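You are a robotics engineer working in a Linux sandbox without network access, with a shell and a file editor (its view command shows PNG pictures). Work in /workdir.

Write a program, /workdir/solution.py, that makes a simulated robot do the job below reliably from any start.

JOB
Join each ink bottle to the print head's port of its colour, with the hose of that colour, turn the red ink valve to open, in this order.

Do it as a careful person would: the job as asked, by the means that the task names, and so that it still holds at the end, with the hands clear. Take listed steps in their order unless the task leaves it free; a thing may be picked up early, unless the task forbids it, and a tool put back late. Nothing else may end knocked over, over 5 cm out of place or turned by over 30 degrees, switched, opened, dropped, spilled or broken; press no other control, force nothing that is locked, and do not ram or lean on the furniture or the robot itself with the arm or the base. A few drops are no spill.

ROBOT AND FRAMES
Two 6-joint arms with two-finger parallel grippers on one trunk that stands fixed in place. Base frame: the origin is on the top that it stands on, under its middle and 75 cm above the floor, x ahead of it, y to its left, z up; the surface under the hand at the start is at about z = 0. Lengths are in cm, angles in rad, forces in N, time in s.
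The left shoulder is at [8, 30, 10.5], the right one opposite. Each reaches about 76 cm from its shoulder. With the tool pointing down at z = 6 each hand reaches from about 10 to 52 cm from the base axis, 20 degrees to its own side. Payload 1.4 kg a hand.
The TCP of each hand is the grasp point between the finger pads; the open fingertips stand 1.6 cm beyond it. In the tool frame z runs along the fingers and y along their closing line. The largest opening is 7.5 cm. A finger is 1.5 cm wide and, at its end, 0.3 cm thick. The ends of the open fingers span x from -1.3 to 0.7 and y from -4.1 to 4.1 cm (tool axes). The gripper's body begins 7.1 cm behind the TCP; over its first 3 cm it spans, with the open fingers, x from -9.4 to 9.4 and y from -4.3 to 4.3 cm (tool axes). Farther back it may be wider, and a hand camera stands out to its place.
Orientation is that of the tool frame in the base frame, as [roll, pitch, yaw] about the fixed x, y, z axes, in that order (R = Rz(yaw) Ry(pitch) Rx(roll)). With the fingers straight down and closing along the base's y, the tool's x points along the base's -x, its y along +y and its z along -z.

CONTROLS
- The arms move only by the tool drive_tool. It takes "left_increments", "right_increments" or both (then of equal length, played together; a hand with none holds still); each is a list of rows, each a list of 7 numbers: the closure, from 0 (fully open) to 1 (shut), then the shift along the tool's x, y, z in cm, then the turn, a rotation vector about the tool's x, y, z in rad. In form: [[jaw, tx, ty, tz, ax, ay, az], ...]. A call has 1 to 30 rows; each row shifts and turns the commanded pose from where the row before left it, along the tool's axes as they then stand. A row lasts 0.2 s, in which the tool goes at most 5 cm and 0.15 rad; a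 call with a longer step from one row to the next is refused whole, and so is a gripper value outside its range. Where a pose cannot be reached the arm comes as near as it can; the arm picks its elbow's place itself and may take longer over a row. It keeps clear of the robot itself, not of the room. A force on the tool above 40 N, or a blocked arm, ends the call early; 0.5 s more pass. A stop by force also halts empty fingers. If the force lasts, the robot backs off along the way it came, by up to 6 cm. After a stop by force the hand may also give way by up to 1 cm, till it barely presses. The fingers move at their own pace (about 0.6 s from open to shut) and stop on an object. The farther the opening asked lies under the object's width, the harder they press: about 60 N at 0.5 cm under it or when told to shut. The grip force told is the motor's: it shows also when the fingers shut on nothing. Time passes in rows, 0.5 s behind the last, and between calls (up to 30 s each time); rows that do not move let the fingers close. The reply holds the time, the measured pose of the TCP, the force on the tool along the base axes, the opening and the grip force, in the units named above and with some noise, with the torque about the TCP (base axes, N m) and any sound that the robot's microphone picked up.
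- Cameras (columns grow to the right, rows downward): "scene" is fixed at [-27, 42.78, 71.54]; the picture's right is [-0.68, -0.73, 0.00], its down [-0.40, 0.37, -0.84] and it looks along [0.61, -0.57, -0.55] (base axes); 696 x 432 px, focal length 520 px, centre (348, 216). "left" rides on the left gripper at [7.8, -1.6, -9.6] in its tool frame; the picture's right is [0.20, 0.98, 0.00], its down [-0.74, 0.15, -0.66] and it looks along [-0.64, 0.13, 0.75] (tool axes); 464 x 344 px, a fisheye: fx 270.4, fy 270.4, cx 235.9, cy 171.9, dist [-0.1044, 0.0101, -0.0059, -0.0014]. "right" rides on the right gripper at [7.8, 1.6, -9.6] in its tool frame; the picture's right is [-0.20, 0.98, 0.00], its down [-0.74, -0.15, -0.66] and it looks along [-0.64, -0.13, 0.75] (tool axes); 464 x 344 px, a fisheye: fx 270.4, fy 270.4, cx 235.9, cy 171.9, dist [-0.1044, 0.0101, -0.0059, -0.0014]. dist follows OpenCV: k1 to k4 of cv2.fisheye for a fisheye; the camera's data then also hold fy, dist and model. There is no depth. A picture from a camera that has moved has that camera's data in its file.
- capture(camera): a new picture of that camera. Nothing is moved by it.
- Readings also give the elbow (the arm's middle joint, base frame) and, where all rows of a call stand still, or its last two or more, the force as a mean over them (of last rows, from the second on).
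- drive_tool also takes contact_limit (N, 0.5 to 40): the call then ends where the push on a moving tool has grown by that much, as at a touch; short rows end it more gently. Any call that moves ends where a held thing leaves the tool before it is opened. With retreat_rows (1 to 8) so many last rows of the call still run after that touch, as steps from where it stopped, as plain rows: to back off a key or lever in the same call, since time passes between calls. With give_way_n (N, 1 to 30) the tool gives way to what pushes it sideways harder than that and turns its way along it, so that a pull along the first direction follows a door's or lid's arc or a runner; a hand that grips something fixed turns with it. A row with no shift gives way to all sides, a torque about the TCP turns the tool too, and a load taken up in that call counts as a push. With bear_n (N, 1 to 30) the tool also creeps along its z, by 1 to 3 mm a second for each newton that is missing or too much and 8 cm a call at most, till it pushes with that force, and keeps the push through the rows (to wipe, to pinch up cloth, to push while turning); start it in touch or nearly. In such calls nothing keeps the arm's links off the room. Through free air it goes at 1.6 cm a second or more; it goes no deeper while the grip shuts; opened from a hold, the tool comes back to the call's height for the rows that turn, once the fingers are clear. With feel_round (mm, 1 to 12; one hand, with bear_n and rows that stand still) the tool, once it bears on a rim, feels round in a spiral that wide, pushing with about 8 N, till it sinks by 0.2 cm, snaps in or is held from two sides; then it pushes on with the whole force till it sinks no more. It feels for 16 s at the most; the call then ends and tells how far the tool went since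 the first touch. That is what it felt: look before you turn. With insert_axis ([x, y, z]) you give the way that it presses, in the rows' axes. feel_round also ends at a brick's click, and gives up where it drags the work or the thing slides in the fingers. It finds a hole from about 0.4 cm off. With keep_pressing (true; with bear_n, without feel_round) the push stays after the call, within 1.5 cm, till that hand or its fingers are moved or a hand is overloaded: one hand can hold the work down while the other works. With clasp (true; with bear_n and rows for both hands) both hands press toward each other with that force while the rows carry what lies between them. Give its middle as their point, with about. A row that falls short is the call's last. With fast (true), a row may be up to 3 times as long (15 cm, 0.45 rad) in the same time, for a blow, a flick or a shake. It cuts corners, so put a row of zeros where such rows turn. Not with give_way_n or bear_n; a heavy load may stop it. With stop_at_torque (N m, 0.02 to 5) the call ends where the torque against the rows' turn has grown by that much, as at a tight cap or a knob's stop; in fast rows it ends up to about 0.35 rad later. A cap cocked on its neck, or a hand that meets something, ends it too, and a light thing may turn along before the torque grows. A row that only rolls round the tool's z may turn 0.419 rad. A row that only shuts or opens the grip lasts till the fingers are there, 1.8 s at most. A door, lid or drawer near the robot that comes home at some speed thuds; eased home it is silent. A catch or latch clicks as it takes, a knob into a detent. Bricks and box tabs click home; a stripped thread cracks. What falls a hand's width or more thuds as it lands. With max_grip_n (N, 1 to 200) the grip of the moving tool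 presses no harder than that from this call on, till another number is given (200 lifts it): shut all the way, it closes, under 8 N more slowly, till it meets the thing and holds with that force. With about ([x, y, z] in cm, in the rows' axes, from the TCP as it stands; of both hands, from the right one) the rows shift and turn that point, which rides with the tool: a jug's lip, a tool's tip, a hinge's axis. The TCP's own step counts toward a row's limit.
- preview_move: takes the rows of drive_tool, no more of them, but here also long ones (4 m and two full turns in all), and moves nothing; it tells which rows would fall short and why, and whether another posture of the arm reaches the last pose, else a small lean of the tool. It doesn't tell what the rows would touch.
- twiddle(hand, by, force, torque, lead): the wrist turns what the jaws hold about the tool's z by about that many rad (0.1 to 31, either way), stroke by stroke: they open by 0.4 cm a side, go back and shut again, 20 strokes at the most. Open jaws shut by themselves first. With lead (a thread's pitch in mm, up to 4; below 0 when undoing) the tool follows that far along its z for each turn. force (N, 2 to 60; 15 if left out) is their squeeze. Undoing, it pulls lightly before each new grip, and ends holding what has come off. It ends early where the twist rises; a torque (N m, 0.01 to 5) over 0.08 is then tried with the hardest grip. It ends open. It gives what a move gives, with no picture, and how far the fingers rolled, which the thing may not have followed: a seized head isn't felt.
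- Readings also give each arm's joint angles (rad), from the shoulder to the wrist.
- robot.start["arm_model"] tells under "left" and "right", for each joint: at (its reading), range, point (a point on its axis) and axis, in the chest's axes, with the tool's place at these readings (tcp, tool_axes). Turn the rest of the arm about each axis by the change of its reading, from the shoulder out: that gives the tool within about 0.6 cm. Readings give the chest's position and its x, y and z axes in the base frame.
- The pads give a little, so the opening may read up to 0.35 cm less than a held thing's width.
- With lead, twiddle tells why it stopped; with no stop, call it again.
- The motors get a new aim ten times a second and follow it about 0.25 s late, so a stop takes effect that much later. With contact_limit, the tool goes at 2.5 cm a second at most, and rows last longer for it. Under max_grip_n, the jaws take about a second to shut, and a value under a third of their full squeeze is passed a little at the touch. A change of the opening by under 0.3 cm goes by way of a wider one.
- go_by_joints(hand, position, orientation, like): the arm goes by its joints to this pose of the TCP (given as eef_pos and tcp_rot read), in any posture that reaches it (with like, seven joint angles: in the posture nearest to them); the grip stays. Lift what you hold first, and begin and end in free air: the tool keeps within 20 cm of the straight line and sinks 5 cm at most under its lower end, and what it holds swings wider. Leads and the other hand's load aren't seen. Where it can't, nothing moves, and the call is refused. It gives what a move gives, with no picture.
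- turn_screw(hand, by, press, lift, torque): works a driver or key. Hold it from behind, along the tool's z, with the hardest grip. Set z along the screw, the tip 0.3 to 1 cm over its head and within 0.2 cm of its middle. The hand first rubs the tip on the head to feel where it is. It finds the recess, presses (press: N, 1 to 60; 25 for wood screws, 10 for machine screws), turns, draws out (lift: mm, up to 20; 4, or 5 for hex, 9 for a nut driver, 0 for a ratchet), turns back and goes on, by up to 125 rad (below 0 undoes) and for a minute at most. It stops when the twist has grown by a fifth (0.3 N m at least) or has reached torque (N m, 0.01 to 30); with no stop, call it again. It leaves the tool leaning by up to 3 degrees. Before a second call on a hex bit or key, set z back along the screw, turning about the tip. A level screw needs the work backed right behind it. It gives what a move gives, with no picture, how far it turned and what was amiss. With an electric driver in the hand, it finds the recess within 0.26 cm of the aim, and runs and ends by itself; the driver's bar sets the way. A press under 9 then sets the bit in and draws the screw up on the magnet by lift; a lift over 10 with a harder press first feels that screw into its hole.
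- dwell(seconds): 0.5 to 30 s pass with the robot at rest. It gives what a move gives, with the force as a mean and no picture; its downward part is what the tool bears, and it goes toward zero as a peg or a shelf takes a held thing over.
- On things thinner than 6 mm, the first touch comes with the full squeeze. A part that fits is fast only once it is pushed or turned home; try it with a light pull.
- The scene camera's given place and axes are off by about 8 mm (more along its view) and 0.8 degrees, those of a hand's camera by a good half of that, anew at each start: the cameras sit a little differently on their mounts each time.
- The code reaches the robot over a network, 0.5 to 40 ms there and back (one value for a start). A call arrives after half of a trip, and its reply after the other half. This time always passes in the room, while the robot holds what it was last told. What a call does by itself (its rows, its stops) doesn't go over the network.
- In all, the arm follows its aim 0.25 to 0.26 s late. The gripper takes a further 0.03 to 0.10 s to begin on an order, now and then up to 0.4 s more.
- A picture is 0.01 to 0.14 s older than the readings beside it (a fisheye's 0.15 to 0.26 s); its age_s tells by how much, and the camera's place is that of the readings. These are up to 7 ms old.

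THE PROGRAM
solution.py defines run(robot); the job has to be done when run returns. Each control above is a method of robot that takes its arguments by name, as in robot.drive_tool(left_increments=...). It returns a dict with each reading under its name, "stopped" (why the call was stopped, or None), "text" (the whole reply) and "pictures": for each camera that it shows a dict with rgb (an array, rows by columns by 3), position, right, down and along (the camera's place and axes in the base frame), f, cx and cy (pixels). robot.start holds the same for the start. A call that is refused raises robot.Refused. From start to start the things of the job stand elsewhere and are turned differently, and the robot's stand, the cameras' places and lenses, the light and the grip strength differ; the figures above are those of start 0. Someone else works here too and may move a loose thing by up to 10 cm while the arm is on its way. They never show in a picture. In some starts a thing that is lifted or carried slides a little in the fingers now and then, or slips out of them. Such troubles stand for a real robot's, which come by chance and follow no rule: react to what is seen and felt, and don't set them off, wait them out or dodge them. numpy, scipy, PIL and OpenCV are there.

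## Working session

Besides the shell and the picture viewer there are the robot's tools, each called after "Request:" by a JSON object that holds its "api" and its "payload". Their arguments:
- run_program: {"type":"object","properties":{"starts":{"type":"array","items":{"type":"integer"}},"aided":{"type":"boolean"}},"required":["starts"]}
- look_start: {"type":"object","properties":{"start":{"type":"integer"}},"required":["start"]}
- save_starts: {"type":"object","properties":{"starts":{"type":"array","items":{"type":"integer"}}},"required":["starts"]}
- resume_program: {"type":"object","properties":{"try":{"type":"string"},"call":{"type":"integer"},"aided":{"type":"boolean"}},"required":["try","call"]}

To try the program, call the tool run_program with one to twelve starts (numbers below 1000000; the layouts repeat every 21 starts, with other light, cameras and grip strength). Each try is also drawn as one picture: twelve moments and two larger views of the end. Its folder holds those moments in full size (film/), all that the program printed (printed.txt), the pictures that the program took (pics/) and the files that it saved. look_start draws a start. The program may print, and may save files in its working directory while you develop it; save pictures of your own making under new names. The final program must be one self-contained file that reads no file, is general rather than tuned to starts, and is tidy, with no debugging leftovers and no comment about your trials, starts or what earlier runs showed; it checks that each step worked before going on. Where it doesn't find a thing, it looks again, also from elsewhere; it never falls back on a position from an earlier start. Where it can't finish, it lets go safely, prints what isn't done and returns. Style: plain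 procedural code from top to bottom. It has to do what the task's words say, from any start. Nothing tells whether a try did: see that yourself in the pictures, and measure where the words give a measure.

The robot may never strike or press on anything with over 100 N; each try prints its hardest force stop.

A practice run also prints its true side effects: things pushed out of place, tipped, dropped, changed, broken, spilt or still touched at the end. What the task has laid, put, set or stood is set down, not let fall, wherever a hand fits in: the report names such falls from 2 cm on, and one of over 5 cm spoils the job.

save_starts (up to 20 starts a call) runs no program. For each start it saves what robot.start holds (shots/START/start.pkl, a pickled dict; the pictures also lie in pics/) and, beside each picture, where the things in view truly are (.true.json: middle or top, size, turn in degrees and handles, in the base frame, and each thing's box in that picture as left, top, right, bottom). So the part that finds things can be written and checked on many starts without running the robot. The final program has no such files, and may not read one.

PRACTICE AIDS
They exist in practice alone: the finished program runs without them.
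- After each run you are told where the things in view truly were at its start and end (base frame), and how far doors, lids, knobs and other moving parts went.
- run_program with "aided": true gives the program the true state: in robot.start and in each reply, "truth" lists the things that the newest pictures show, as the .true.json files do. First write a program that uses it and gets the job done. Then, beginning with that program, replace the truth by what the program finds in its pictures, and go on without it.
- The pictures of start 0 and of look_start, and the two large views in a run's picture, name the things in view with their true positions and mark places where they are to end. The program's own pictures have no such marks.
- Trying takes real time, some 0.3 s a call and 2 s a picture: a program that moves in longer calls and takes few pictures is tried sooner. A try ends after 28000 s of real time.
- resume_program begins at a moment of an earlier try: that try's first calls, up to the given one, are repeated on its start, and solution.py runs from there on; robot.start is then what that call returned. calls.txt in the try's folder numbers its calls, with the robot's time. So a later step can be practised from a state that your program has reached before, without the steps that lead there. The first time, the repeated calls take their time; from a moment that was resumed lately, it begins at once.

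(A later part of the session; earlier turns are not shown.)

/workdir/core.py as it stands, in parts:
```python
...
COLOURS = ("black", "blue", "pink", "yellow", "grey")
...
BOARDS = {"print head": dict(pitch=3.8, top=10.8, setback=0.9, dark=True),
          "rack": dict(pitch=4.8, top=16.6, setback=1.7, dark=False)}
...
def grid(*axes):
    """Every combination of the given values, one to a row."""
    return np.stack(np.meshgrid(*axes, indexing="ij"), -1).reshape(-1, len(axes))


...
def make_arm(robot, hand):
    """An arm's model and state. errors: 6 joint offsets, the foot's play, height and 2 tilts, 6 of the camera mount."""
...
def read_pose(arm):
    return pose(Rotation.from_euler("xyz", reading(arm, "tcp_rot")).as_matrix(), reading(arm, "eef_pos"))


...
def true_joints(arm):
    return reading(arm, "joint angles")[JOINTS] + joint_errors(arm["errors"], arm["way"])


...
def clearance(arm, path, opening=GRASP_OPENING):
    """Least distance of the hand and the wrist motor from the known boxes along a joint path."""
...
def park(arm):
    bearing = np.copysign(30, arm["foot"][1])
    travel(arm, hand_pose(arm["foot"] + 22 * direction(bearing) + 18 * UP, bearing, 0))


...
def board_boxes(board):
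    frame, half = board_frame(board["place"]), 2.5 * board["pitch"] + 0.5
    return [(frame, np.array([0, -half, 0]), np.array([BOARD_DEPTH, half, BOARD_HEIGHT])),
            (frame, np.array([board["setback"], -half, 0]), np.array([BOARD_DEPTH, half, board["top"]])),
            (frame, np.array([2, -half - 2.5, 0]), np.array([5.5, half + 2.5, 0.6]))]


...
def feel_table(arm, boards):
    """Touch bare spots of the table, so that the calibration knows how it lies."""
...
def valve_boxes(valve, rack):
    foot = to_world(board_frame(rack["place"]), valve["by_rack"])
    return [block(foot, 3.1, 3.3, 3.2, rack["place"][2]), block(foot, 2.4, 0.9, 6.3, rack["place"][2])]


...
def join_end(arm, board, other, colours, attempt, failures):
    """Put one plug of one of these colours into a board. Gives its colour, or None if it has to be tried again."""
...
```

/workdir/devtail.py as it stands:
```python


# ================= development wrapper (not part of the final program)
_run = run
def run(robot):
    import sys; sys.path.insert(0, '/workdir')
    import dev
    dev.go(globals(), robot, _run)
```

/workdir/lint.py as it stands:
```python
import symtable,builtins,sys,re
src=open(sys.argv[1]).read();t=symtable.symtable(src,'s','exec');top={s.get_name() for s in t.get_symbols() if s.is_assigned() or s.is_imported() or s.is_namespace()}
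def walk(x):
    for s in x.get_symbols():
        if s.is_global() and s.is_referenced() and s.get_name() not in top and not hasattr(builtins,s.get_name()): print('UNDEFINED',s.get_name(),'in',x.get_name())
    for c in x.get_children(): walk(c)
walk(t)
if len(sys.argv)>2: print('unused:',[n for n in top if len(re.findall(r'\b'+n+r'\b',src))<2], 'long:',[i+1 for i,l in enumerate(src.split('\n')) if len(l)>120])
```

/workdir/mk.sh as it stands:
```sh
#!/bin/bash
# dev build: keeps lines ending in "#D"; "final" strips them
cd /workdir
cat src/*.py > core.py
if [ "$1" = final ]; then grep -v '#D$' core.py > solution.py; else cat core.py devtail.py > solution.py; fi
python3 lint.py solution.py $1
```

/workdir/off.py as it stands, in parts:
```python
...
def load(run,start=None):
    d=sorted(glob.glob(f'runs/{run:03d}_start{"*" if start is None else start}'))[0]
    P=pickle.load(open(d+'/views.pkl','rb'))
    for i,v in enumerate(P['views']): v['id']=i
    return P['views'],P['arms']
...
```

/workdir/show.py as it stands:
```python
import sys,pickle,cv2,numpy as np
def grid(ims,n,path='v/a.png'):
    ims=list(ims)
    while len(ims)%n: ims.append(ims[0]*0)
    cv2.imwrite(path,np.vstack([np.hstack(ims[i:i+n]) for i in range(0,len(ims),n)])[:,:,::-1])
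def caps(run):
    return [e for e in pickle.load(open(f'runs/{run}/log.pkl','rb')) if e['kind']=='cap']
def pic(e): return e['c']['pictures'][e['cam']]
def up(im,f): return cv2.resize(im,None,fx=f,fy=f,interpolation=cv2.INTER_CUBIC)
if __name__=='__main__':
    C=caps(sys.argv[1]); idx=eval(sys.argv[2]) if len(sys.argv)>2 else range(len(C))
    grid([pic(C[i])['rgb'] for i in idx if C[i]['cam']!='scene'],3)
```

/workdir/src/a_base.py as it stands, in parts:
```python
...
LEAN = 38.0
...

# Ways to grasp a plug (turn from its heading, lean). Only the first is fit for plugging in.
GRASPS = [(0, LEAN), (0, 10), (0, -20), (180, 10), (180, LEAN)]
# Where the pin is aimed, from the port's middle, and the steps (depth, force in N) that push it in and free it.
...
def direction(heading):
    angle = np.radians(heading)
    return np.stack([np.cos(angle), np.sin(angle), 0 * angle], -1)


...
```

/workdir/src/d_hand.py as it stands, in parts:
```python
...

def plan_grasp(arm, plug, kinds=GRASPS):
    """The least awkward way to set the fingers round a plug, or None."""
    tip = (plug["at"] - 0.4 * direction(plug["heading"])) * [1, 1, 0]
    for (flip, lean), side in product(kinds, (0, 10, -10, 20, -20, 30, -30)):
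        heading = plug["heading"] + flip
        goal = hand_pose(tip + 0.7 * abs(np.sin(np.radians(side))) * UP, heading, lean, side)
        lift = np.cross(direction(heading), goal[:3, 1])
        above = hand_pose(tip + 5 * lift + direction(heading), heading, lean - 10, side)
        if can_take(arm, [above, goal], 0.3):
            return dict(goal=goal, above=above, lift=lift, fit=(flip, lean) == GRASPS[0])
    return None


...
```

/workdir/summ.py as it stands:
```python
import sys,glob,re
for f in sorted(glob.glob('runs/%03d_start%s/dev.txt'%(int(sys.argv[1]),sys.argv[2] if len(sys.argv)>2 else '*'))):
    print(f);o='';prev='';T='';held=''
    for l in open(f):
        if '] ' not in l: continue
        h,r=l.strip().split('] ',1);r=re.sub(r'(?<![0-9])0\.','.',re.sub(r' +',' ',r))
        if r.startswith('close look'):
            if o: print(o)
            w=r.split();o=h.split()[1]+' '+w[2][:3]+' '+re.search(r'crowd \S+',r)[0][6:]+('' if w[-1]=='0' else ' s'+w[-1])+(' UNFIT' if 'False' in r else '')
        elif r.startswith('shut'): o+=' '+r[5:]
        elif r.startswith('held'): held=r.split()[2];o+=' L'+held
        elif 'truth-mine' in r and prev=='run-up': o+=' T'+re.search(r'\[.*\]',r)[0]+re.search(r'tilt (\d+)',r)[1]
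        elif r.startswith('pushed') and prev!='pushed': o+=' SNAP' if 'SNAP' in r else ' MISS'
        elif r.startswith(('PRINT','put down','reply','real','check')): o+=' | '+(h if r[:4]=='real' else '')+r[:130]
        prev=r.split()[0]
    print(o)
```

Request:
{"api": "run_program", "payload": {"starts": [0,2,3,4,10,13], "aided": true}}

```text
start 0: the program ran to its end; ended at 48 s after 40 calls; force stops 0; side effects: none; picture: runs/020_start0/film.png
truly, at the start (base frame, cm): yellow ink hose middle [22.1, -16.4, 0.3]; yellow hose plug middle [25.5, 11.1, 0.6], turned 173.0 degrees; yellow hose plug middle [19.0, -43.9, 0.6], turned -6.0 degrees; grey ink hose middle [15.9, -20.2, 0.3]; grey hose plug middle [18.9, 7.3, 0.6], turned 173.0 degrees; grey hose plug middle [13.0, -47.8, 0.6], turned -5.0 degrees; blue ink hose middle [34.1, -28.9, 0.4]; blue hose plug middle [28.3, -1.9, 0.6], turned 4.0 degrees; blue hose plug middle [40.1, -55.9, 0.6], turned -173.0 degrees; black ink hose middle [32.4, -28.9, 0.3]; black hose plug middle [34.9, -1.7, 0.6], turned 2.0 degrees; black hose plug middle [32.9, -56.0, 0.6], turned -167.0 degrees; pink ink hose middle [42.8, -29.4, 0.3]; pink hose plug middle [39.9, -1.9, 0.6], turned -174.0 degrees; pink hose plug middle [46.0, -56.9, 0.6], turned 9.0 degrees; red ink valve middle [42.7, 10.5, 4.6], turned to 0.0 degrees (shut 0.0, open 90.0)
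truly, at the end (base frame, cm): yellow ink hose middle [22.1, -16.4, 0.3]; yellow hose plug middle [25.5, 11.1, 0.6], turned 173.0 degrees; yellow hose plug middle [19.0, -43.9, 0.6], turned -6.0 degrees; grey ink hose middle [15.9, -20.2, 0.3]; grey hose plug middle [18.9, 7.3, 0.6], turned 173.0 degrees; grey hose plug middle [13.0, -47.8, 0.6], turned -5.0 degrees; blue ink hose middle [34.1, -28.9, 0.4]; blue hose plug middle [28.3, -1.9, 0.6], turned 4.0 degrees; blue hose plug middle [40.1, -55.9, 0.6], turned -173.0 degrees; black ink hose middle [32.4, -28.9, 0.3]; black hose plug middle [34.9, -1.7, 0.6], turned 2.0 degrees; black hose plug middle [32.9, -56.0, 0.6], turned -167.0 degrees; pink ink hose middle [42.8, -29.4, 0.3]; pink hose plug middle [39.9, -1.9, 0.6], turned -174.0 degrees; pink hose plug middle [46.0, -56.9, 0.6], turned 9.0 degrees; red ink valve middle [42.7, 10.5, 4.6], turned to 0.0 degrees (shut 0.0, open 90.0)
truly, parts that move: red ink valve turns from 0 (shut) to 90 (open) degrees: 0 at the start, 0 to 0 on the way, 0 at the end
Stopped: a place was out of reach

start 2: the program ran to its end; ended at 48 s after 40 calls; force stops 0; side effects: none; picture: runs/020_start2/film.png
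truly, at the start (base frame, cm): yellow ink hose middle [22.8, -32.9, 0.4]; yellow hose plug middle [19.8, -5.4, 0.6], turned -177.0 degrees; yellow hose plug middle [27.6, -60.1, 0.6], turned 9.0 degrees; grey ink hose middle [26.1, -13.5, 0.3]; grey hose plug middle [30.3, 13.8, 0.6], turned 174.0 degrees; grey hose plug middle [22.1, -40.9, 0.6], turned -6.0 degrees; blue ink hose middle [17.4, -16.3, 0.3]; blue hose plug middle [19.4, 11.3, 0.6], turned 175.0 degrees; blue hose plug middle [15.6, -43.9, 0.6], turned -3.0 degrees; black ink hose middle [29.9, -21.2, 0.4]; black hose plug middle [27.2, 6.2, 0.7], turned -7.0 degrees; black hose plug middle [31.1, -48.8, 0.6], turned -177.0 degrees; pink ink hose middle [28.9, -17.0, 0.4]; pink hose plug middle [23.8, 10.1, 0.6], turned -179.0 degrees; pink hose plug middle [35.5, -43.9, 0.6], turned 13.0 degrees; red ink valve middle [42.7, 10.5, 4.6], turned to 0.0 degrees (shut 0.0, open 90.0)
truly, at the end (base frame, cm): yellow ink hose middle [22.8, -32.9, 0.4]; yellow hose plug middle [19.8, -5.4, 0.6], turned -177.0 degrees; yellow hose plug middle [27.6, -60.1, 0.6], turned 9.0 degrees; grey ink hose middle [26.1, -13.5, 0.3]; grey hose plug middle [30.3, 13.8, 0.6], turned 174.0 degrees; grey hose plug middle [22.1, -40.9, 0.6], turned -6.0 degrees; blue ink hose middle [17.4, -16.3, 0.3]; blue hose plug middle [19.4, 11.3, 0.6], turned 175.0 degrees; blue hose plug middle [15.6, -43.9, 0.6], turned -3.0 degrees; black ink hose middle [29.9, -21.2, 0.4]; black hose plug middle [27.2, 6.2, 0.7], turned -7.0 degrees; black hose plug middle [31.1, -48.8, 0.6], turned -177.0 degrees; pink ink hose middle [28.9, -17.0, 0.4]; pink hose plug middle [23.8, 10.1, 0.6], turned -179.0 degrees; pink hose plug middle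 [35.5, -43.9, 0.6], turned 13.0 degrees; red ink valve middle [42.7, 10.5, 4.6], turned to 0.0 degrees (shut 0.0, open 90.0)
truly, parts that move: red ink valve turns from 0 (shut) to 90 (open) degrees: 0 at the start, 0 to 0 on the way, 0 at the end
Stopped: a place was out of reach

start 3: the program ran to its end; ended at 50 s after 40 calls; force stops 0; side effects: none; picture: runs/020_start3/film.png
truly, at the start (base frame, cm): yellow ink hose middle [18.2, -13.9, 0.3]; yellow hose plug middle [16.5, 13.8, 0.6], turned -177.0 degrees; yellow hose plug middle [20.1, -41.5, 0.6], turned 4.0 degrees; grey ink hose middle [12.2, -14.2, 0.3]; grey hose plug middle [10.8, 13.4, 0.6], turned -177.0 degrees; grey hose plug middle [13.8, -41.8, 0.6], turned 4.0 degrees; blue ink hose middle [37.6, -14.8, 0.4]; blue hose plug middle [34.4, 12.6, 0.6], turned 179.0 degrees; blue hose plug middle [43.4, -41.8, 0.6], turned 14.0 degrees; black ink hose middle [28.7, -17.1, 0.3]; black hose plug middle [27.0, 10.5, 0.6], turned -177.0 degrees; black hose plug middle [30.7, -44.7, 0.6], turned 4.0 degrees; pink ink hose middle [38.0, -20.9, 0.3]; pink hose plug middle [37.7, 6.6, 0.6], turned -176.0 degrees; pink hose plug middle [39.7, -48.2, 0.6], turned 13.0 degrees; red ink valve middle [42.7, 10.5, 4.6], turned to 0.0 degrees (shut 0.0, open 90.0)
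truly, at the end (base frame, cm): yellow ink hose middle [18.2, -13.9, 0.3]; yellow hose plug middle [16.5, 13.8, 0.6], turned -177.0 degrees; yellow hose plug middle [20.1, -41.5, 0.6], turned 4.0 degrees; grey ink hose middle [12.2, -14.2, 0.3]; grey hose plug middle [10.8, 13.4, 0.6], turned -177.0 degrees; grey hose plug middle [13.8, -41.8, 0.6], turned 4.0 degrees; blue ink hose middle [37.6, -14.8, 0.4]; blue hose plug middle [34.4, 12.6, 0.6], turned 179.0 degrees; blue hose plug middle [43.4, -41.8, 0.6], turned 14.0 degrees; black ink hose middle [28.7, -17.1, 0.3]; black hose plug middle [27.0, 10.5, 0.6], turned -177.0 degrees; black hose plug middle [30.7, -44.7, 0.6], turned 4.0 degrees; pink ink hose middle [38.0, -20.9, 0.3]; pink hose plug middle [37.7, 6.6, 0.6], turned -176.0 degrees; pink hose plug middle [39.7, -48.2, 0.6], turned 13.0 degrees; red ink valve middle [42.7, 10.5, 4.6], turned to 0.0 degrees (shut 0.0, open 90.0)
truly, parts that move: red ink valve turns from 0 (shut) to 90 (open) degrees: 0 at the start, 0 to 0 on the way, 0 at the end
Stopped: a place was out of reach

start 4: the program ran to its end; ended at 50 s after 40 calls; force stops 0; side effects: none; picture: runs/020_start4/film.png
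truly, at the start (base frame, cm): yellow ink hose middle [21.4, -16.2, 0.3]; yellow hose plug middle [22.8, 10.7, 0.6], turned -167.0 degrees; yellow hose plug middle [17.4, -43.3, 0.6], turned -1.0 degrees; grey ink hose middle [23.3, -21.8, 0.4]; grey hose plug middle [17.4, 4.7, 0.6], turned -157.0 degrees; grey hose plug middle [22.3, -49.1, 0.6], turned -8.0 degrees; blue ink hose middle [36.1, -30.5, 0.3]; blue hose plug middle [39.7, -3.2, 0.6], turned 178.0 degrees; blue hose plug middle [31.9, -57.8, 0.6], turned -6.0 degrees; black ink hose middle [29.6, -19.6, 0.3]; black hose plug middle [27.9, 8.1, 0.7], turned 161.0 degrees; black hose plug middle [31.3, -47.2, 0.7], turned 9.0 degrees; pink ink hose middle [36.3, -19.9, 0.4]; pink hose plug middle [36.3, 7.5, 0.6], turned -8.0 degrees; pink hose plug middle [41.2, -47.0, 0.6], turned -168.0 degrees; red ink valve middle [42.7, 10.5, 4.6], turned to 0.0 degrees (shut 0.0, open 90.0)
truly, at the end (base frame, cm): yellow ink hose middle [21.4, -16.2, 0.3]; yellow hose plug middle [22.8, 10.7, 0.6], turned -167.0 degrees; yellow hose plug middle [17.4, -43.3, 0.6], turned -1.0 degrees; grey ink hose middle [23.3, -21.8, 0.4]; grey hose plug middle [17.4, 4.7, 0.6], turned -157.0 degrees; grey hose plug middle [22.3, -49.1, 0.6], turned -8.0 degrees; blue ink hose middle [36.1, -30.5, 0.3]; blue hose plug middle [39.7, -3.2, 0.6], turned 178.0 degrees; blue hose plug middle [31.9, -57.8, 0.6], turned -6.0 degrees; black ink hose middle [29.6, -19.6, 0.3]; black hose plug middle [27.9, 8.1, 0.7], turned 161.0 degrees; black hose plug middle [31.3, -47.2, 0.7], turned 9.0 degrees; pink ink hose middle [36.3, -19.9, 0.4]; pink hose plug middle [36.3, 7.5, 0.6], turned -8.0 degrees; pink hose plug middle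 [41.2, -47.0, 0.6], turned -168.0 degrees; red ink valve middle [42.7, 10.5, 4.6], turned to 0.0 degrees (shut 0.0, open 90.0)
truly, parts that move: red ink valve turns from 0 (shut) to 90 (open) degrees: 0 at the start, 0 to 0 on the way, 0 at the end
Stopped: a place was out of reach

start 10: the program ran to its end; ended at 50 s after 40 calls; force stops 0; side effects: none; picture: runs/020_start10/film.png
truly, at the start (base frame, cm): yellow ink hose middle [16.9, -20.3, 0.3]; yellow hose plug middle [16.8, 7.3, 0.6], turned -176.0 degrees; yellow hose plug middle [16.3, -48.0, 0.6], turned -1.0 degrees; grey ink hose middle [27.8, -10.9, 0.4]; grey hose plug middle [33.3, 15.8, 0.6], turned -3.0 degrees; grey hose plug middle [21.2, -37.5, 0.6], turned 175.0 degrees; blue ink hose middle [32.2, -21.5, 0.7]; blue hose plug middle [23.8, -1.2, 0.7], turned -110.0 degrees; blue hose plug middle [22.0, -45.0, 0.6], turned -36.0 degrees; black ink hose middle [23.0, -11.2, 0.3]; black hose plug middle [16.7, 15.7, 0.6], turned 15.0 degrees; black hose plug middle [29.9, -37.9, 0.6], turned -172.0 degrees; pink ink hose middle [36.7, -23.5, 0.3]; pink hose plug middle [35.7, 4.2, 0.6], turned -179.0 degrees; pink hose plug middle [37.8, -51.2, 0.6], turned 3.0 degrees; red ink valve middle [42.7, 10.5, 4.6], turned to 0.0 degrees (shut 0.0, open 90.0)
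truly, at the end (base frame, cm): yellow ink hose middle [16.9, -20.3, 0.3]; yellow hose plug middle [16.8, 7.3, 0.6], turned -176.0 degrees; yellow hose plug middle [16.3, -48.0, 0.6], turned -1.0 degrees; grey ink hose middle [27.8, -10.9, 0.4]; grey hose plug middle [33.3, 15.8, 0.6], turned -3.0 degrees; grey hose plug middle [21.2, -37.5, 0.6], turned 175.0 degrees; blue ink hose middle [32.2, -21.5, 0.7]; blue hose plug middle [23.8, -1.2, 0.7], turned -110.0 degrees; blue hose plug middle [22.0, -45.0, 0.6], turned -36.0 degrees; black ink hose middle [23.0, -11.2, 0.3]; black hose plug middle [16.7, 15.7, 0.6], turned 15.0 degrees; black hose plug middle [29.9, -37.9, 0.6], turned -172.0 degrees; pink ink hose middle [36.7, -23.5, 0.3]; pink hose plug middle [35.7, 4.2, 0.6], turned -179.0 degrees; pink hose plug middle [37.8, -51.2, 0.6], turned 3.0 degrees; red ink valve middle [42.7, 10.5, 4.6], turned to 0.0 degrees (shut 0.0, open 90.0)
truly, parts that move: red ink valve turns from 0 (shut) to 90 (open) degrees: 0 at the start, 0 to 0 on the way, 0 at the end
Stopped: a place was out of reach

start 13: the program ran to its end; ended at 48 s after 40 calls; force stops 0; side effects: none; picture: runs/020_start13/film.png
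truly, at the start (base frame, cm): yellow ink hose middle [19.6, -15.2, 0.3]; yellow hose plug middle [23.0, 12.2, 0.6], turned 173.0 degrees; yellow hose plug middle [16.5, -42.7, 0.6], turned -6.0 degrees; grey ink hose middle [26.2, -29.2, 0.4]; grey hose plug middle [36.7, -4.0, 0.7], turned 148.0 degrees; grey hose plug middle [21.3, -56.3, 0.6], turned -9.0 degrees; blue ink hose middle [33.8, -30.7, 0.4]; blue hose plug middle [38.7, -3.6, 0.6], turned -9.0 degrees; blue hose plug middle [30.2, -58.0, 0.6], turned 174.0 degrees; black ink hose middle [29.0, -14.5, 0.3]; black hose plug middle [27.8, 13.1, 0.6], turned 2.0 degrees; black hose plug middle [30.1, -42.1, 0.6], turned -179.0 degrees; pink ink hose middle [35.4, -23.1, 0.3]; pink hose plug middle [35.8, 4.6, 0.6], turned 175.0 degrees; pink hose plug middle [35.1, -50.7, 0.6], turned -6.0 degrees; red ink valve middle [42.7, 10.5, 4.6], turned to 0.0 degrees (shut 0.0, open 90.0)
truly, at the end (base frame, cm): yellow ink hose middle [19.6, -15.2, 0.3]; yellow hose plug middle [23.0, 12.2, 0.6], turned 173.0 degrees; yellow hose plug middle [16.5, -42.7, 0.6], turned -6.0 degrees; grey ink hose middle [26.2, -29.2, 0.4]; grey hose plug middle [36.7, -4.0, 0.7], turned 148.0 degrees; grey hose plug middle [21.3, -56.3, 0.6], turned -9.0 degrees; blue ink hose middle [33.8, -30.7, 0.4]; blue hose plug middle [38.7, -3.6, 0.6], turned -9.0 degrees; blue hose plug middle [30.2, -58.0, 0.6], turned 174.0 degrees; black ink hose middle [29.0, -14.5, 0.3]; black hose plug middle [27.8, 13.1, 0.6], turned 2.0 degrees; black hose plug middle [30.1, -42.1, 0.6], turned -179.0 degrees; pink ink hose middle [35.4, -23.1, 0.3]; pink hose plug middle [35.8, 4.6, 0.6], turned 175.0 degrees; pink hose plug middle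 [35.1, -50.7, 0.6], turned -6.0 degrees; red ink valve middle [42.7, 10.5, 4.6], turned to 0.0 degrees (shut 0.0, open 90.0)
truly, parts that move: red ink valve turns from 0 (shut) to 90 (open) degrees: 0 at the start, 0 to 0 on the way, 0 at the end
Stopped: a place was out of reach
```

```bash
cd /workdir; python3 summ.py 20
```

```text
runs/020_start0/dev.txt
 | PRINT Stopped: a place was out of reach | [c40 v15 48sreal 41 cpu 6
runs/020_start10/dev.txt
 | PRINT Stopped: a place was out of reach | [c40 v15 49sreal 39 cpu 7
runs/020_start13/dev.txt
 | PRINT Stopped: a place was out of reach | [c40 v15 47sreal 41 cpu 6
runs/020_start2/dev.txt
 | PRINT Stopped: a place was out of reach | [c40 v15 48sreal 40 cpu 6
runs/020_start3/dev.txt
 | PRINT Stopped: a place was out of reach | [c40 v15 49sreal 39 cpu 7
runs/020_start4/dev.txt
 | PRINT Stopped: a place was out of reach | [c40 v15 50sreal 41 cpu 7
```

```bash
cd /workdir && sed -i 's/22 \* direction(bearing) + 18 \* UP, bearing, 0))/24 * direction(bearing) + 17 * UP, bearing, 20))/' src/a_base.py && ./mk.sh && cat > mock.py <<'E'
from off import *
import core
class Rob:
    class Refused(Exception): pass
    def __init__(s): s.start=pickle.load(open('shots/1/start.pkl','rb'))
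    def preview_move(s,**k): return dict(text='ok')
MIN=[9];LOW=[9]
def msend(arm,aims):
    h=arm['hand'];arm['reply']=dict(arm['reply'],text='snap' if SNAP[0] else '',**{h+'_grip_width':max(arm['opening'],1.15)});arm['aim']=aims[-1]
f0=core.follow
def mfollow(arm,path,*a,**k):
    assert np.abs(np.diff([true_joints(arm)]+list(path),axis=0)).max()<.35,'jump'
    MIN[0]=min(MIN[0],clearance(arm,path,max(arm['opening'],1.2)));ROWS[0]+=len(path)+3
    lead=arm['lead'].copy();f0(arm,path,*a,**k);arm['lead']=lead;arm['reply'][arm['hand']+'_joint angles']=np.insert(path[-1],2,0)
SNAP=[1];ROWS=[0]
core.send=msend;core.follow=mfollow;core.look=lambda arm:{};core.measure_grip=lambda v,g:g;core.LOG=lambda *a:None
def fs(arm,views,near,heading,width):
    s=near*[1,1,0]+grid(np.arange(-12,13),np.arange(-12,13),[0]);return s[np.argsort(np.linalg.norm(s-near,axis=1))]
core.free_spots=fs
def setup():
    arm=make_arm(Rob(),'right');arm['aim']=read_pose(arm)
    B={'rack':dict(BOARDS['rack'],name='rack',place=np.array([45,-8.5,0]),colours=COLOURS,joined=set()),'print head':dict(BOARDS['print head'],name='print head',place=np.array([45,-38.5,0]),colours=('pink','grey','black','yellow','blue'),joined=set())}
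    arm['boxes']+=valve_boxes(dict(by_rack=np.array([-2,19,0])),B['rack'])+[b for x in B.values() for b in board_boxes(x)]
    return arm,B
if __name__=='__main__':
    import time
    arm,B=setup();park(arm);L=make_arm(Rob(),'left');L['aim']=read_pose(L);park(L);core.calibrate=lambda *a:None;feel_table(arm,B);print(len(arm['touches']),MIN)
    rng=np.random.default_rng(0);t=time.time()
    C=[(43.4,-41.8,-76),(46,-56.9,-81),(13.8,-41.8,-86),(12,-43,-90),(10,-48,-95),(13,-47.8,-95),(43,-45,-67),(21.2,-37.5,-95),(22,-45,-126),(17.2,-40.2,-87),(27.6,-60,-81),(8,12,93),(10.8,13.4,93),(42.5,0,90),(41.5,4.5,85),(37.7,6.6,94),(38,17,80),(23.8,-1.2,160),(36.7,-4,58),(33,16,87),(38,-8,0),(43,-8,0),(38,-38,0),(43,-38,0),(30,-30,150),(25,-10,-150)]
    for n,(x,y,h) in enumerate(C):
      for SNAP[0] in (1,0):
        arm,B=setup();MIN[0]=9;ROWS[0]=0;b,o=(B['rack'],B['print head'])[::1 if y>-24 else -1];c=COLOURS[n%5];info=[]
        core.find_plugs=lambda *a:[dict(at=np.array([x,y,.65]),heading=h,colour=c,score=.9,crowding=0,range=20)]
        core.LOG=lambda *a:info.append(a[-2:]) if a[0] in('close look','put down') else None
        try: r=join_end(arm,b,o,{c},n%3,[])
        except Trouble as e: r=e
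        if SNAP[0] or r is not None or info[0][0]: print(x,y,h,r,info[0 if SNAP[0] else 1:],'clear %.1f'%MIN[0],ROWS[0]*.2//1,end='; ' if SNAP[0] else '')
      print()
    print(time.time()-t)
E
python3 mock.py 2>&1 | sed 's/np.float64//g; s/array//g'
```

```text
4 [(2.6316715065447625)]
43.4 -41.8 -76 black [(True, 'side 20')] clear 0.3 29.0; 43.4 -41.8 -76 None [(([ 37.2 , -45.15,   0.  ]), (-60.0))] clear 0.3 59.0
46 -56.9 -81 None [(False, 'side 20'), (([ 38.5, -52.7,   0. ]), (-60.0))] clear 1.1 34.0; 
13.8 -41.8 -86 pink [(True, 'side 0')] clear 0.5 36.0; 13.8 -41.8 -86 None [(([ 22.4 , -45.15,   0.  ]), (-60.0))] clear 0.5 66.0
12 -43 -90 yellow [(True, 'side 0')] clear 0.5 30.0; 12 -43 -90 None [(([ 21.5 , -45.75,   0.  ]), (-60.0))] clear 0.5 60.0
10 -48 -95 grey [(True, 'side 0')] clear 0.7 39.0; 10 -48 -95 None [(([ 20.5 , -48.25,   0.  ]), (-60.0))] clear 0.7 69.0
13 -47.8 -95 black [(True, 'side 0')] clear 1.0 37.0; 13 -47.8 -95 None [(([ 22.  , -48.15,   0.  ]), (-60.0))] clear 1.0 67.0
43 -45 -67 blue [(True, 'side 10')] clear 0.6 29.0; 43 -45 -67 None [(([ 37.  , -46.75,   0.  ]), (-60.0))] clear 0.6 59.0
21.2 -37.5 -95 pink [(True, 'side 0')] clear 1.0 38.0; 21.2 -37.5 -95 None [(([ 26.1, -43. ,   0. ]), (-60.0))] clear 1.0 68.0
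22 -45 -126 yellow [(True, 'side 0')] clear 1.0 38.0; 22 -45 -126 None [(([ 26.5 , -46.75,   0.  ]), (-60.0))] clear 1.0 68.0
17.2 -40.2 -87 grey [(True, 'side 0')] clear 1.0 30.0; 17.2 -40.2 -87 None [(([ 24.1 , -44.35,   0.  ]), (-60.0))] clear 1.0 60.0
27.6 -60 -81 black [(True, 'side 0')] clear 1.0 40.0; 27.6 -60 -81 None [(([ 29.3 , -54.25,   0.  ]), (-60.0))] clear 1.0 70.0
8 12 93 blue [(True, 'side 30')] clear 0.5 36.0; 8 12 93 None [(([19.5 ,  6.75,  0.  ]), (60.0))] clear 0.5 66.0
10.8 13.4 93 pink [(True, 'side 0')] clear 1.0 31.0; 10.8 13.4 93 None [(([20.9 ,  7.45,  0.  ]), (60.0))] clear 1.0 62.0
42.5 0 90 yellow [(True, 'side 20')] clear 0.9 39.0; 42.5 0 90 None [(([36.75,  0.75,  0.  ]), (60.0))] clear 0.9 69.0
41.5 4.5 85 grey [(True, 'side 10')] clear 0.7 37.0; 41.5 4.5 85 None [(([36.25,  3.  ,  0.  ]), (60.0))] clear 0.7 67.0
37.7 6.6 94 black [(True, 'side 0')] clear 0.5 32.0; 37.7 6.6 94 None [(([34.35,  4.05,  0.  ]), (60.0))] clear 0.5 62.0
38 17 80 blue [(True, 'side 10')] clear 0.7 38.0; 38 17 80 None [(([34.5 ,  9.25,  0.  ]), (60.0))] clear 0.7 68.0
23.8 -1.2 160 None [(False, 'side 0'), (([27.4 ,  0.15,  0.  ]), (60.0))] clear 5.5 35.0; 
36.7 -4 58 yellow [(True, 'side 0')] clear 1.0 29.0; 36.7 -4 58 None [(([33.85, -1.25,  0.  ]), (60.0))] clear 1.0 59.0
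33 16 87 grey [(True, 'side 0')] clear 1.0 39.0; 33 16 87 None [(([32.  ,  8.75,  0.  ]), (60.0))] clear 1.0 70.0
38 -8 0 black [(True, 'side 0')] clear 1.0 33.0; 38 -8 0 None [(([34.5 , -3.25,  0.  ]), (60.0))] clear 1.0 63.0
43 -8 0 no plug was found within reach [] clear 6.1 9.0; 43 -8 0 no plug was found within reach [] clear 6.1 9.0
38 -38 0 pink [(True, 'side 0')] clear 1.0 36.0; 38 -38 0 None [(([ 34.5 , -43.25,   0.  ]), (-60.0))] clear 1.0 66.0
43 -38 0 yellow [(True, 'side 0')] clear 0.3 34.0; 43 -38 0 None [(([ 37.  , -43.25,   0.  ]), (-60.0))] clear 0.3 64.0
30 -30 150 None [(False, 'side 0'), (([ 30.5 , -39.25,   0.  ]), (-105.67635517264088))] clear 4.0 25.0; 
25 -10 -150 None [(False, 'side 0'), (([28.  , -4.25,  0.  ]), (134.47759226102662))] clear 2.6 32.0; 
18.92517399787903
```

```bash
cd /workdir && python3 - <<'E'
s=open('src/a_base.py').read()
s=s.replace('''# Ways to grasp a plug (turn from its heading, lean). Only the first is fit for plugging in.
GRASPS = [(0, LEAN), (0, 10), (0, -20), (180, 10), (180, LEAN)]''','''# Ways to grasp a plug: turn from its heading, lean, how far behind its middle. The first two are fit for plugging in.
GRASPS = [(0, LEAN, 0.4), (0, LEAN, 0.9), (0, 10, 0.4), (0, -20, 0.4), (180, 10, 0), (180, LEAN, 0)]''')
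open('src/a_base.py','w').write(s)
s=open('src/d_hand.py').read()
s=s.replace('''def plan_grasp(arm, plug, kinds=GRASPS):''','''def plan_grasp(arm, plug):''').replace('''    tip = (plug["at"] - 0.4 * direction(plug["heading"])) * [1, 1, 0]
    for (flip, lean), side in product(kinds, (0, 10, -10, 20, -20, 30, -30)):
        heading = plug["heading"] + flip
''','''    for (flip, lean, back), side in product(GRASPS, (0, 10, -10, 20, -20, 30, -30)):
        tip, heading = (plug["at"] - back * direction(plug["heading"])) * [1, 1, 0], plug["heading"] + flip
''').replace("== GRASPS[0])","== (0, LEAN))")
open('src/d_hand.py','w').write(s)
E
./mk.sh; python3 mock.py 2>&1 | grep -E "^(46|43 -8|Trace)"
```

```text
46 -56.9 -81 None [(False, 'side 20'), (array([ 38.5, -52.7,   0. ]), np.float64(-60.0))] clear 1.1 34.0; 
43 -8 0 no plug was found within reach [] clear 6.1 9.0; 43 -8 0 no plug was found within reach [] clear 6.1 9.0
```

Request:
{"api": "run_program", "payload": {"starts": [0,2,3,4,10,13], "aided": true}}

```text
start 0: the program ran to its end; ended at 1645 s after 1036 calls; force stops 0; side effects: none; picture: runs/021_start0/film.png
truly, at the start (base frame, cm): yellow ink hose middle [22.1, -16.4, 0.3]; yellow hose plug middle [25.5, 11.1, 0.6], turned 173.0 degrees; yellow hose plug middle [19.0, -43.9, 0.6], turned -6.0 degrees; grey ink hose middle [15.9, -20.2, 0.3]; grey hose plug middle [18.9, 7.3, 0.6], turned 173.0 degrees; grey hose plug middle [13.0, -47.8, 0.6], turned -5.0 degrees; blue ink hose middle [34.1, -28.9, 0.4]; blue hose plug middle [28.3, -1.9, 0.6], turned 4.0 degrees; blue hose plug middle [40.1, -55.9, 0.6], turned -173.0 degrees; black ink hose middle [32.4, -28.9, 0.3]; black hose plug middle [34.9, -1.7, 0.6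], turned 2.0 degrees; black hose plug middle [32.9, -56.0, 0.6], turned -167.0 degrees; pink ink hose middle [42.8, -29.4, 0.3]; pink hose plug middle [39.9, -1.9, 0.6], turned -174.0 degrees; pink hose plug middle [46.0, -56.9, 0.6], turned 9.0 degrees; red ink valve middle [42.7, 10.5, 4.6], turned to 0.0 degrees (shut 0.0, open 90.0)
truly, at the end (base frame, cm): yellow ink hose middle [28.1, -23.9, 1.2]; yellow hose plug middle [24.1, 2.6, 0.7], turned -3.0 degrees; yellow hose plug middle [43.7, -42.3, 4.0], turned 99.0 degrees; grey ink hose middle [29.7, -27.5, 1.9]; grey hose plug middle [43.7, -18.1, 4.0], turned -86.0 degrees; grey hose plug middle [43.7, -34.7, 4.0], turned 91.0 degrees; blue ink hose middle [35.0, -25.0, 1.4]; blue hose plug middle [43.6, -3.8, 3.9], turned -82.0 degrees; blue hose plug middle [43.7, -46.1, 4.0], turned -89.0 degrees; black ink hose middle [33.7, -19.1, 1.7]; black hose plug middle [43.7, 1.1, 4.0], turned -89.0 degrees; black hose plug middle [43.7, -38.5, 4.0], turned -84.0 degrees; pink ink hose middle [31.5, -19.8, 1.3]; pink hose plug middle [43.3, -1.1, 0.8], turned -63.0 degrees; pink hose plug middle [43.7, -30.9, 4.0], turned -90.0 degrees; red ink valve middle [42.7, 10.5, 4.6], turned to 0.0 degrees (shut 0.0, open 90.0)
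truly, parts that move: red ink valve turns from 0 (shut) to 90 (open) degrees: 0 at the start, 0 to 0 on the way, 0 at the end
Trying again: no plug was found within reach
Trying again: a plug was not in the fingers
Trying again: a plug was not in the fingers
Trying again: a plug was not in the fingers
Trying again: no plug was found within reach
Trying again: a plug was not where it had been seen
Trying again: a plug was not where it had been seen
Trying again: a plug was not where it had been seen
Trying again: a plug was not where it had been seen
Trying again: a plug was not where it had been seen
Trying again: a plug was not where it had been seen
Trying again: a plug was not where it had been seen
Trying again: a plug was not where it had been seen
Trying again: a plug was not where it had been seen
Trying again: a plug was not where it had been seen
Trying again: a plug was not where it had been seen
Trying again: a plug was not where it had been seen
Trying again: a plug was not where it had been seen
Trying again: a plug was not where it had been seen
Trying again: a plug was not where it had been seen
Trying again: a plug was not where it had been seen
Trying again: a plug was not where it had been seen
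Trying again: a plug was not where it had been seen
Trying again: a plug was not where it had been seen
Trying again: a plug was not where it had been seen
Trying again: a plug was not where it had been seen
Trying again: a plug was not where it had been seen
Trying again: a plug was not where it had been seen
Trying again: a plug was not where it had been seen
Trying again: a plug was not where it had been seen
Trying again: a plug was not where it had been seen
Trying again: a plug was not where it had been seen
Trying again: a plug was not where it had been seen
Trying again: a plug was not where it had been seen
Trying again: a plug was not where it had been seen
Trying again: a plug was not where it had been seen
Stopped: not every plug went in

start 2: the program ran to its end; ended at 798 s after 455 calls; force stops 0; side effects: none; picture: runs/021_start2/film.png
truly, at the start (base frame, cm): yellow ink hose middle [22.8, -32.9, 0.4]; yellow hose plug middle [19.8, -5.4, 0.6], turned -177.0 degrees; yellow hose plug middle [27.6, -60.1, 0.6], turned 9.0 degrees; grey ink hose middle [26.1, -13.5, 0.3]; grey hose plug middle [30.3, 13.8, 0.6], turned 174.0 degrees; grey hose plug middle [22.1, -40.9, 0.6], turned -6.0 degrees; blue ink hose middle [17.4, -16.3, 0.3]; blue hose plug middle [19.4, 11.3, 0.6], turned 175.0 degrees; blue hose plug middle [15.6, -43.9, 0.6], turned -3.0 degrees; black ink hose middle [29.9, -21.2, 0.4]; black hose plug middle [27.2, 6.2, 0.7], turned -7.0 degrees; black hose plug middle [31.1, -48.8, 0.6], turned -177.0 degrees; pink ink hose middle [28.9, -17.0, 0.4]; pink hose plug middle [23.8, 10.1, 0.6], turned -179.0 degrees; pink hose plug middle [35.5, -43.9, 0.6], turned 13.0 degrees; red ink valve middle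 [42.7, 10.5, 4.6], turned to 0.0 degrees (shut 0.0, open 90.0)
truly, at the end (base frame, cm): yellow ink hose middle [30.9, -28.3, 1.8]; yellow hose plug middle [43.7, -13.3, 4.0], turned -89.0 degrees; yellow hose plug middle [43.7, -42.3, 4.0], turned -93.0 degrees; grey ink hose middle [29.8, -27.5, 1.9]; grey hose plug middle [43.7, -18.1, 4.0], turned -89.0 degrees; grey hose plug middle [43.7, -34.7, 4.0], turned -90.0 degrees; blue ink hose middle [34.6, -25.1, 3.1]; blue hose plug middle [43.7, -3.7, 4.0], turned 80.0 degrees; blue hose plug middle [43.7, -46.1, 4.0], turned 88.0 degrees; black ink hose middle [33.8, -18.9, 1.8]; black hose plug middle [43.7, 1.1, 4.0], turned 91.0 degrees; black hose plug middle [43.7, -38.5, 4.0], turned 89.0 degrees; pink ink hose middle [30.3, -20.8, 1.5]; pink hose plug middle [43.7, -8.5, 4.0], turned -88.0 degrees; pink hose plug middle [43.7, -30.9, 4.0], turned 92.0 degrees; red ink valve middle [43.0, 10.8, 4.6], turned to 90.0 degrees (shut 0.0, open 90.0)
truly, parts that move: red ink valve turns from 0 (shut) to 90 (open) degrees: 0 at the start, 0 to 90 on the way, 90 at the end

start 3: the program ran to its end; ended at 1669 s after 1038 calls; force stops 0; side effects: none; picture: runs/021_start3/film.png
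truly, at the start (base frame, cm): yellow ink hose middle [18.2, -13.9, 0.3]; yellow hose plug middle [16.5, 13.8, 0.6], turned -177.0 degrees; yellow hose plug middle [20.1, -41.5, 0.6], turned 4.0 degrees; grey ink hose middle [12.2, -14.2, 0.3]; grey hose plug middle [10.8, 13.4, 0.6], turned -177.0 degrees; grey hose plug middle [13.8, -41.8, 0.6], turned 4.0 degrees; blue ink hose middle [37.6, -14.8, 0.4]; blue hose plug middle [34.4, 12.6, 0.6], turned 179.0 degrees; blue hose plug middle [43.4, -41.8, 0.6], turned 14.0 degrees; black ink hose middle [28.7, -17.1, 0.3]; black hose plug middle [27.0, 10.5, 0.6], turned -177.0 degrees; black hose plug middle [30.7, -44.7, 0.6], turned 4.0 degrees; pink ink hose middle [38.0, -20.9, 0.3]; pink hose plug middle [37.7, 6.6, 0.6], turned -176.0 degrees; pink hose plug middle [39.7, -48.2, 0.6], turned 13.0 degrees; red ink valve middle [42.7, 10.5, 4.6], turned to 0.0 degrees (shut 0.0, open 90.0)
truly, at the end (base frame, cm): yellow ink hose middle [25.8, -26.0, 1.0]; yellow hose plug middle [17.7, -0.4, 0.7], turned 8.0 degrees; yellow hose plug middle [43.7, -42.3, 4.0], turned 91.0 degrees; grey ink hose middle [31.3, -30.7, 1.9]; grey hose plug middle [43.7, -18.1, 4.0], turned -90.0 degrees; grey hose plug middle [43.7, -34.7, 4.0], turned -90.0 degrees; blue ink hose middle [34.8, -24.8, 1.5]; blue hose plug middle [43.7, -3.7, 4.0], turned 91.0 degrees; blue hose plug middle [43.4, -46.0, 3.8], turned 97.0 degrees; black ink hose middle [33.6, -19.3, 1.7]; black hose plug middle [43.7, 1.0, 4.0], turned -88.0 degrees; black hose plug middle [43.7, -38.5, 4.0], turned 90.0 degrees; pink ink hose middle [32.8, -23.5, 2.4]; pink hose plug middle [43.7, -30.9, 4.0], turned 90.0 degrees; pink hose plug middle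 [43.7, -8.5, 4.0], turned -88.0 degrees; red ink valve middle [42.7, 10.5, 4.6], turned to 0.0 degrees (shut 0.0, open 90.0)
truly, parts that move: red ink valve turns from 0 (shut) to 90 (open) degrees: 0 at the start, 0 to 0 on the way, 0 at the end
Trying again: a plug was not in the fingers
Trying again: a plug was not in the fingers
Trying again: a plug was not where it had been seen
Trying again: a plug was not where it had been seen
Trying again: a plug was not where it had been seen
Trying again: a plug was not in the fingers
Trying again: a plug was not where it had been seen
Trying again: a plug was not where it had been seen
Trying again: a plug was not where it had been seen
Trying again: a plug was not where it had been seen
Trying again: a plug was not where it had been seen
Trying again: a plug was not where it had been seen
Trying again: a plug was not where it had been seen
Trying again: a plug was not where it had been seen
Trying again: a plug was not where it had been seen
Trying again: a plug was not where it had been seen
Trying again: a plug was not where it had been seen
Trying again: a plug was not where it had been seen
Trying again: a plug was not where it had been seen
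Trying again: a plug was not where it had been seen
Trying again: a plug was not where it had been seen
Trying again: a plug was not where it had been seen
Trying again: a plug was not where it had been seen
Trying again: a plug was not where it had been seen
Trying again: a plug was not where it had been seen
Trying again: a plug was not where it had been seen
Trying again: a plug was not where it had been seen
Trying again: a plug was not where it had been seen
Trying again: a plug was not where it had been seen
Trying again: a plug was not where it had been seen
Trying again: a plug was not where it had been seen
Trying again: a plug was not where it had been seen
Trying again: a plug was not where it had been seen
Trying again: a plug was not where it had been seen
Trying again: a plug was not where it had been seen
Trying again: a plug was not where it had been seen
Stopped: not every plug went in

start 4: the program ran to its end; ended at 684 s after 400 calls; force stops 0; side effects: none; picture: runs/021_start4/film.png
truly, at the start (base frame, cm): yellow ink hose middle [21.4, -16.2, 0.3]; yellow hose plug middle [22.8, 10.7, 0.6], turned -167.0 degrees; yellow hose plug middle [17.4, -43.3, 0.6], turned -1.0 degrees; grey ink hose middle [23.3, -21.8, 0.4]; grey hose plug middle [17.4, 4.7, 0.6], turned -157.0 degrees; grey hose plug middle [22.3, -49.1, 0.6], turned -8.0 degrees; blue ink hose middle [36.1, -30.5, 0.3]; blue hose plug middle [39.7, -3.2, 0.6], turned 178.0 degrees; blue hose plug middle [31.9, -57.8, 0.6], turned -6.0 degrees; black ink hose middle [29.6, -19.6, 0.3]; black hose plug middle [27.9, 8.1, 0.7], turned 161.0 degrees; black hose plug middle [31.3, -47.2, 0.7], turned 9.0 degrees; pink ink hose middle [36.3, -19.9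, 0.4]; pink hose plug middle [36.3, 7.5, 0.6], turned -8.0 degrees; pink hose plug middle [41.2, -47.0, 0.6], turned -168.0 degrees; red ink valve middle [42.7, 10.5, 4.6], turned to 0.0 degrees (shut 0.0, open 90.0)
truly, at the end (base frame, cm): yellow ink hose middle [30.9, -28.5, 2.1]; yellow hose plug middle [43.7, -13.3, 4.0], turned -81.0 degrees; yellow hose plug middle [43.7, -42.3, 4.0], turned 89.0 degrees; grey ink hose middle [29.8, -27.5, 1.8]; grey hose plug middle [43.7, -18.1, 4.0], turned -89.0 degrees; grey hose plug middle [43.7, -34.7, 4.0], turned -90.0 degrees; blue ink hose middle [34.9, -25.1, 1.7]; blue hose plug middle [43.7, -3.7, 4.0], turned -88.0 degrees; blue hose plug middle [43.7, -46.1, 4.0], turned 87.0 degrees; black ink hose middle [33.7, -19.0, 1.7]; black hose plug middle [43.7, 1.1, 4.0], turned -90.0 degrees; black hose plug middle [43.7, -38.5, 4.0], turned 85.0 degrees; pink ink hose middle [30.2, -19.9, 1.7]; pink hose plug middle [43.7, -8.5, 4.0], turned -89.0 degrees; pink hose plug middle [43.7, -30.9, 4.0], turned -93.0 degrees; red ink valve middle [43.0, 10.8, 4.6], turned to 90.0 degrees (shut 0.0, open 90.0)
truly, parts that move: red ink valve turns from 0 (shut) to 90 (open) degrees: 0 at the start, 0 to 90 on the way, 90 at the end

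start 10: the program ran to its end; ended at 1835 s after 1142 calls; force stops 0; side effects: none; picture: runs/021_start10/film.png
truly, at the start (base frame, cm): yellow ink hose middle [16.9, -20.3, 0.3]; yellow hose plug middle [16.8, 7.3, 0.6], turned -176.0 degrees; yellow hose plug middle [16.3, -48.0, 0.6], turned -1.0 degrees; grey ink hose middle [27.8, -10.9, 0.4]; grey hose plug middle [33.3, 15.8, 0.6], turned -3.0 degrees; grey hose plug middle [21.2, -37.5, 0.6], turned 175.0 degrees; blue ink hose middle [32.2, -21.5, 0.7]; blue hose plug middle [23.8, -1.2, 0.7], turned -110.0 degrees; blue hose plug middle [22.0, -45.0, 0.6], turned -36.0 degrees; black ink hose middle [23.0, -11.2, 0.3]; black hose plug middle [16.7, 15.7, 0.6], turned 15.0 degrees; black hose plug middle [29.9, -37.9, 0.6], turned -172.0 degrees; pink ink hose middle [36.7, -23.5, 0.3]; pink hose plug middle [35.7, 4.2, 0.6], turned -179.0 degrees; pink hose plug middle [37.8, -51.2, 0.6], turned 3.0 degrees; red ink valve middle [42.7, 10.5, 4.6], turned to 0.0 degrees (shut 0.0, open 90.0)
truly, at the end (base frame, cm): yellow ink hose middle [31.3, -27.6, 2.3]; yellow hose plug middle [43.7, -13.3, 4.0], turned -88.0 degrees; yellow hose plug middle [43.3, -42.4, 4.0], turned -84.0 degrees; grey ink hose middle [29.8, -26.6, 1.5]; grey hose plug middle [43.7, -18.1, 4.0], turned -87.0 degrees; grey hose plug middle [43.7, -34.7, 4.0], turned -92.0 degrees; blue ink hose middle [35.1, -26.1, 2.5]; blue hose plug middle [43.7, -3.8, 4.0], turned -88.0 degrees; blue hose plug middle [43.6, -46.0, 4.0], turned -96.0 degrees; black ink hose middle [30.2, -33.8, 1.9]; black hose plug middle [43.5, -38.4, 4.1], turned -98.0 degrees; black hose plug middle [37.5, -46.7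, 1.1], turned -99.0 degrees; pink ink hose middle [31.1, -22.4, 1.4]; pink hose plug middle [43.7, -8.5, 4.0], turned -88.0 degrees; pink hose plug middle [43.7, -30.9, 4.0], turned 94.0 degrees; red ink valve middle [42.7, 10.5, 4.6], turned to 0.0 degrees (shut 0.0, open 90.0)
truly, parts that move: red ink valve turns from 0 (shut) to 90 (open) degrees: 0 at the start, 0 to 0 on the way, 0 at the end
Trying again: a pose was out of reach
Trying again: no plug was found within reach
Trying again: a pose was out of reach
Trying again: no plug was found within reach
Trying again: a plug was not where it had been seen
Trying again: a plug was not where it had been seen
Trying again: a plug was not where it had been seen
Trying again: a plug was not where it had been seen
Trying again: a plug was not where it had been seen
Trying again: a plug was not where it had been seen
Trying again: a plug was not where it had been seen
Trying again: a plug was not where it had been seen
Trying again: a plug was not where it had been seen
Trying again: a plug was not where it had been seen
Trying again: a plug was not where it had been seen
Trying again: a plug was not where it had been seen
Trying again: a plug was not where it had been seen
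Trying again: a plug was not where it had been seen
Trying again: a plug was not where it had been seen
Trying again: a plug was not where it had been seen
Trying again: a plug was not where it had been seen
Trying again: a plug was not where it had been seen
Trying again: a plug was not where it had been seen
Trying again: a plug was not where it had been seen
Trying again: a plug was not where it had been seen
Trying again: a plug was not where it had been seen
Trying again: a plug was not where it had been seen
Trying again: a plug was not where it had been seen
Trying again: a plug was not where it had been seen
Trying again: a plug was not where it had been seen
Trying again: a plug was not where it had been seen
Trying again: a plug was not where it had been seen
Stopped: not every plug went in

start 13: the program ran to its end; ended at 822 s after 492 calls; force stops 0; side effects: none; picture: runs/021_start13/film.png
truly, at the start (base frame, cm): yellow ink hose middle [19.6, -15.2, 0.3]; yellow hose plug middle [23.0, 12.2, 0.6], turned 173.0 degrees; yellow hose plug middle [16.5, -42.7, 0.6], turned -6.0 degrees; grey ink hose middle [26.2, -29.2, 0.4]; grey hose plug middle [36.7, -4.0, 0.7], turned 148.0 degrees; grey hose plug middle [21.3, -56.3, 0.6], turned -9.0 degrees; blue ink hose middle [33.8, -30.7, 0.4]; blue hose plug middle [38.7, -3.6, 0.6], turned -9.0 degrees; blue hose plug middle [30.2, -58.0, 0.6], turned 174.0 degrees; black ink hose middle [29.0, -14.5, 0.3]; black hose plug middle [27.8, 13.1, 0.6], turned 2.0 degrees; black hose plug middle [30.1, -42.1, 0.6], turned -179.0 degrees; pink ink hose middle [35.4, -23.1, 0.3]; pink hose plug middle [35.8, 4.6, 0.6], turned 175.0 degrees; pink hose plug middle [35.1, -50.7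, 0.6], turned -6.0 degrees; red ink valve middle [42.7, 10.5, 4.6], turned to 0.0 degrees (shut 0.0, open 90.0)
truly, at the end (base frame, cm): yellow ink hose middle [30.9, -28.4, 1.9]; yellow hose plug middle [43.7, -13.3, 4.0], turned -88.0 degrees; yellow hose plug middle [43.7, -42.3, 4.0], turned 93.0 degrees; grey ink hose middle [30.3, -25.3, 1.5]; grey hose plug middle [43.7, -18.0, 4.0], turned -93.0 degrees; grey hose plug middle [43.7, -34.8, 4.0], turned -87.0 degrees; blue ink hose middle [35.1, -25.5, 1.8]; blue hose plug middle [43.6, -3.8, 4.0], turned 94.0 degrees; blue hose plug middle [43.7, -46.1, 4.0], turned 62.0 degrees; black ink hose middle [33.8, -19.5, 0.9]; black hose plug middle [41.2, 5.2, 0.7], turned 135.0 degrees; black hose plug middle [43.7, -38.5, 4.0], turned 108.0 degrees; pink ink hose middle [34.2, -24.0, 1.9]; pink hose plug middle [43.6, -8.7, 4.0], turned -83.0 degrees; pink hose plug middle [43.7, -30.9, 4.0], turned 95.0 degrees; red ink valve middle [43.0, 10.8, 4.6], turned to 90.0 degrees (shut 0.0, open 90.0)
truly, parts that move: red ink valve turns from 0 (shut) to 90 (open) degrees: 0 at the start, 0 to 90 on the way, 90 at the end
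Trying again: a plug was not in the fingers
Trying again: a plug was not in the fingers
Trying again: a plug was not where it had been seen
Trying again: a plug was not in the fingers
```

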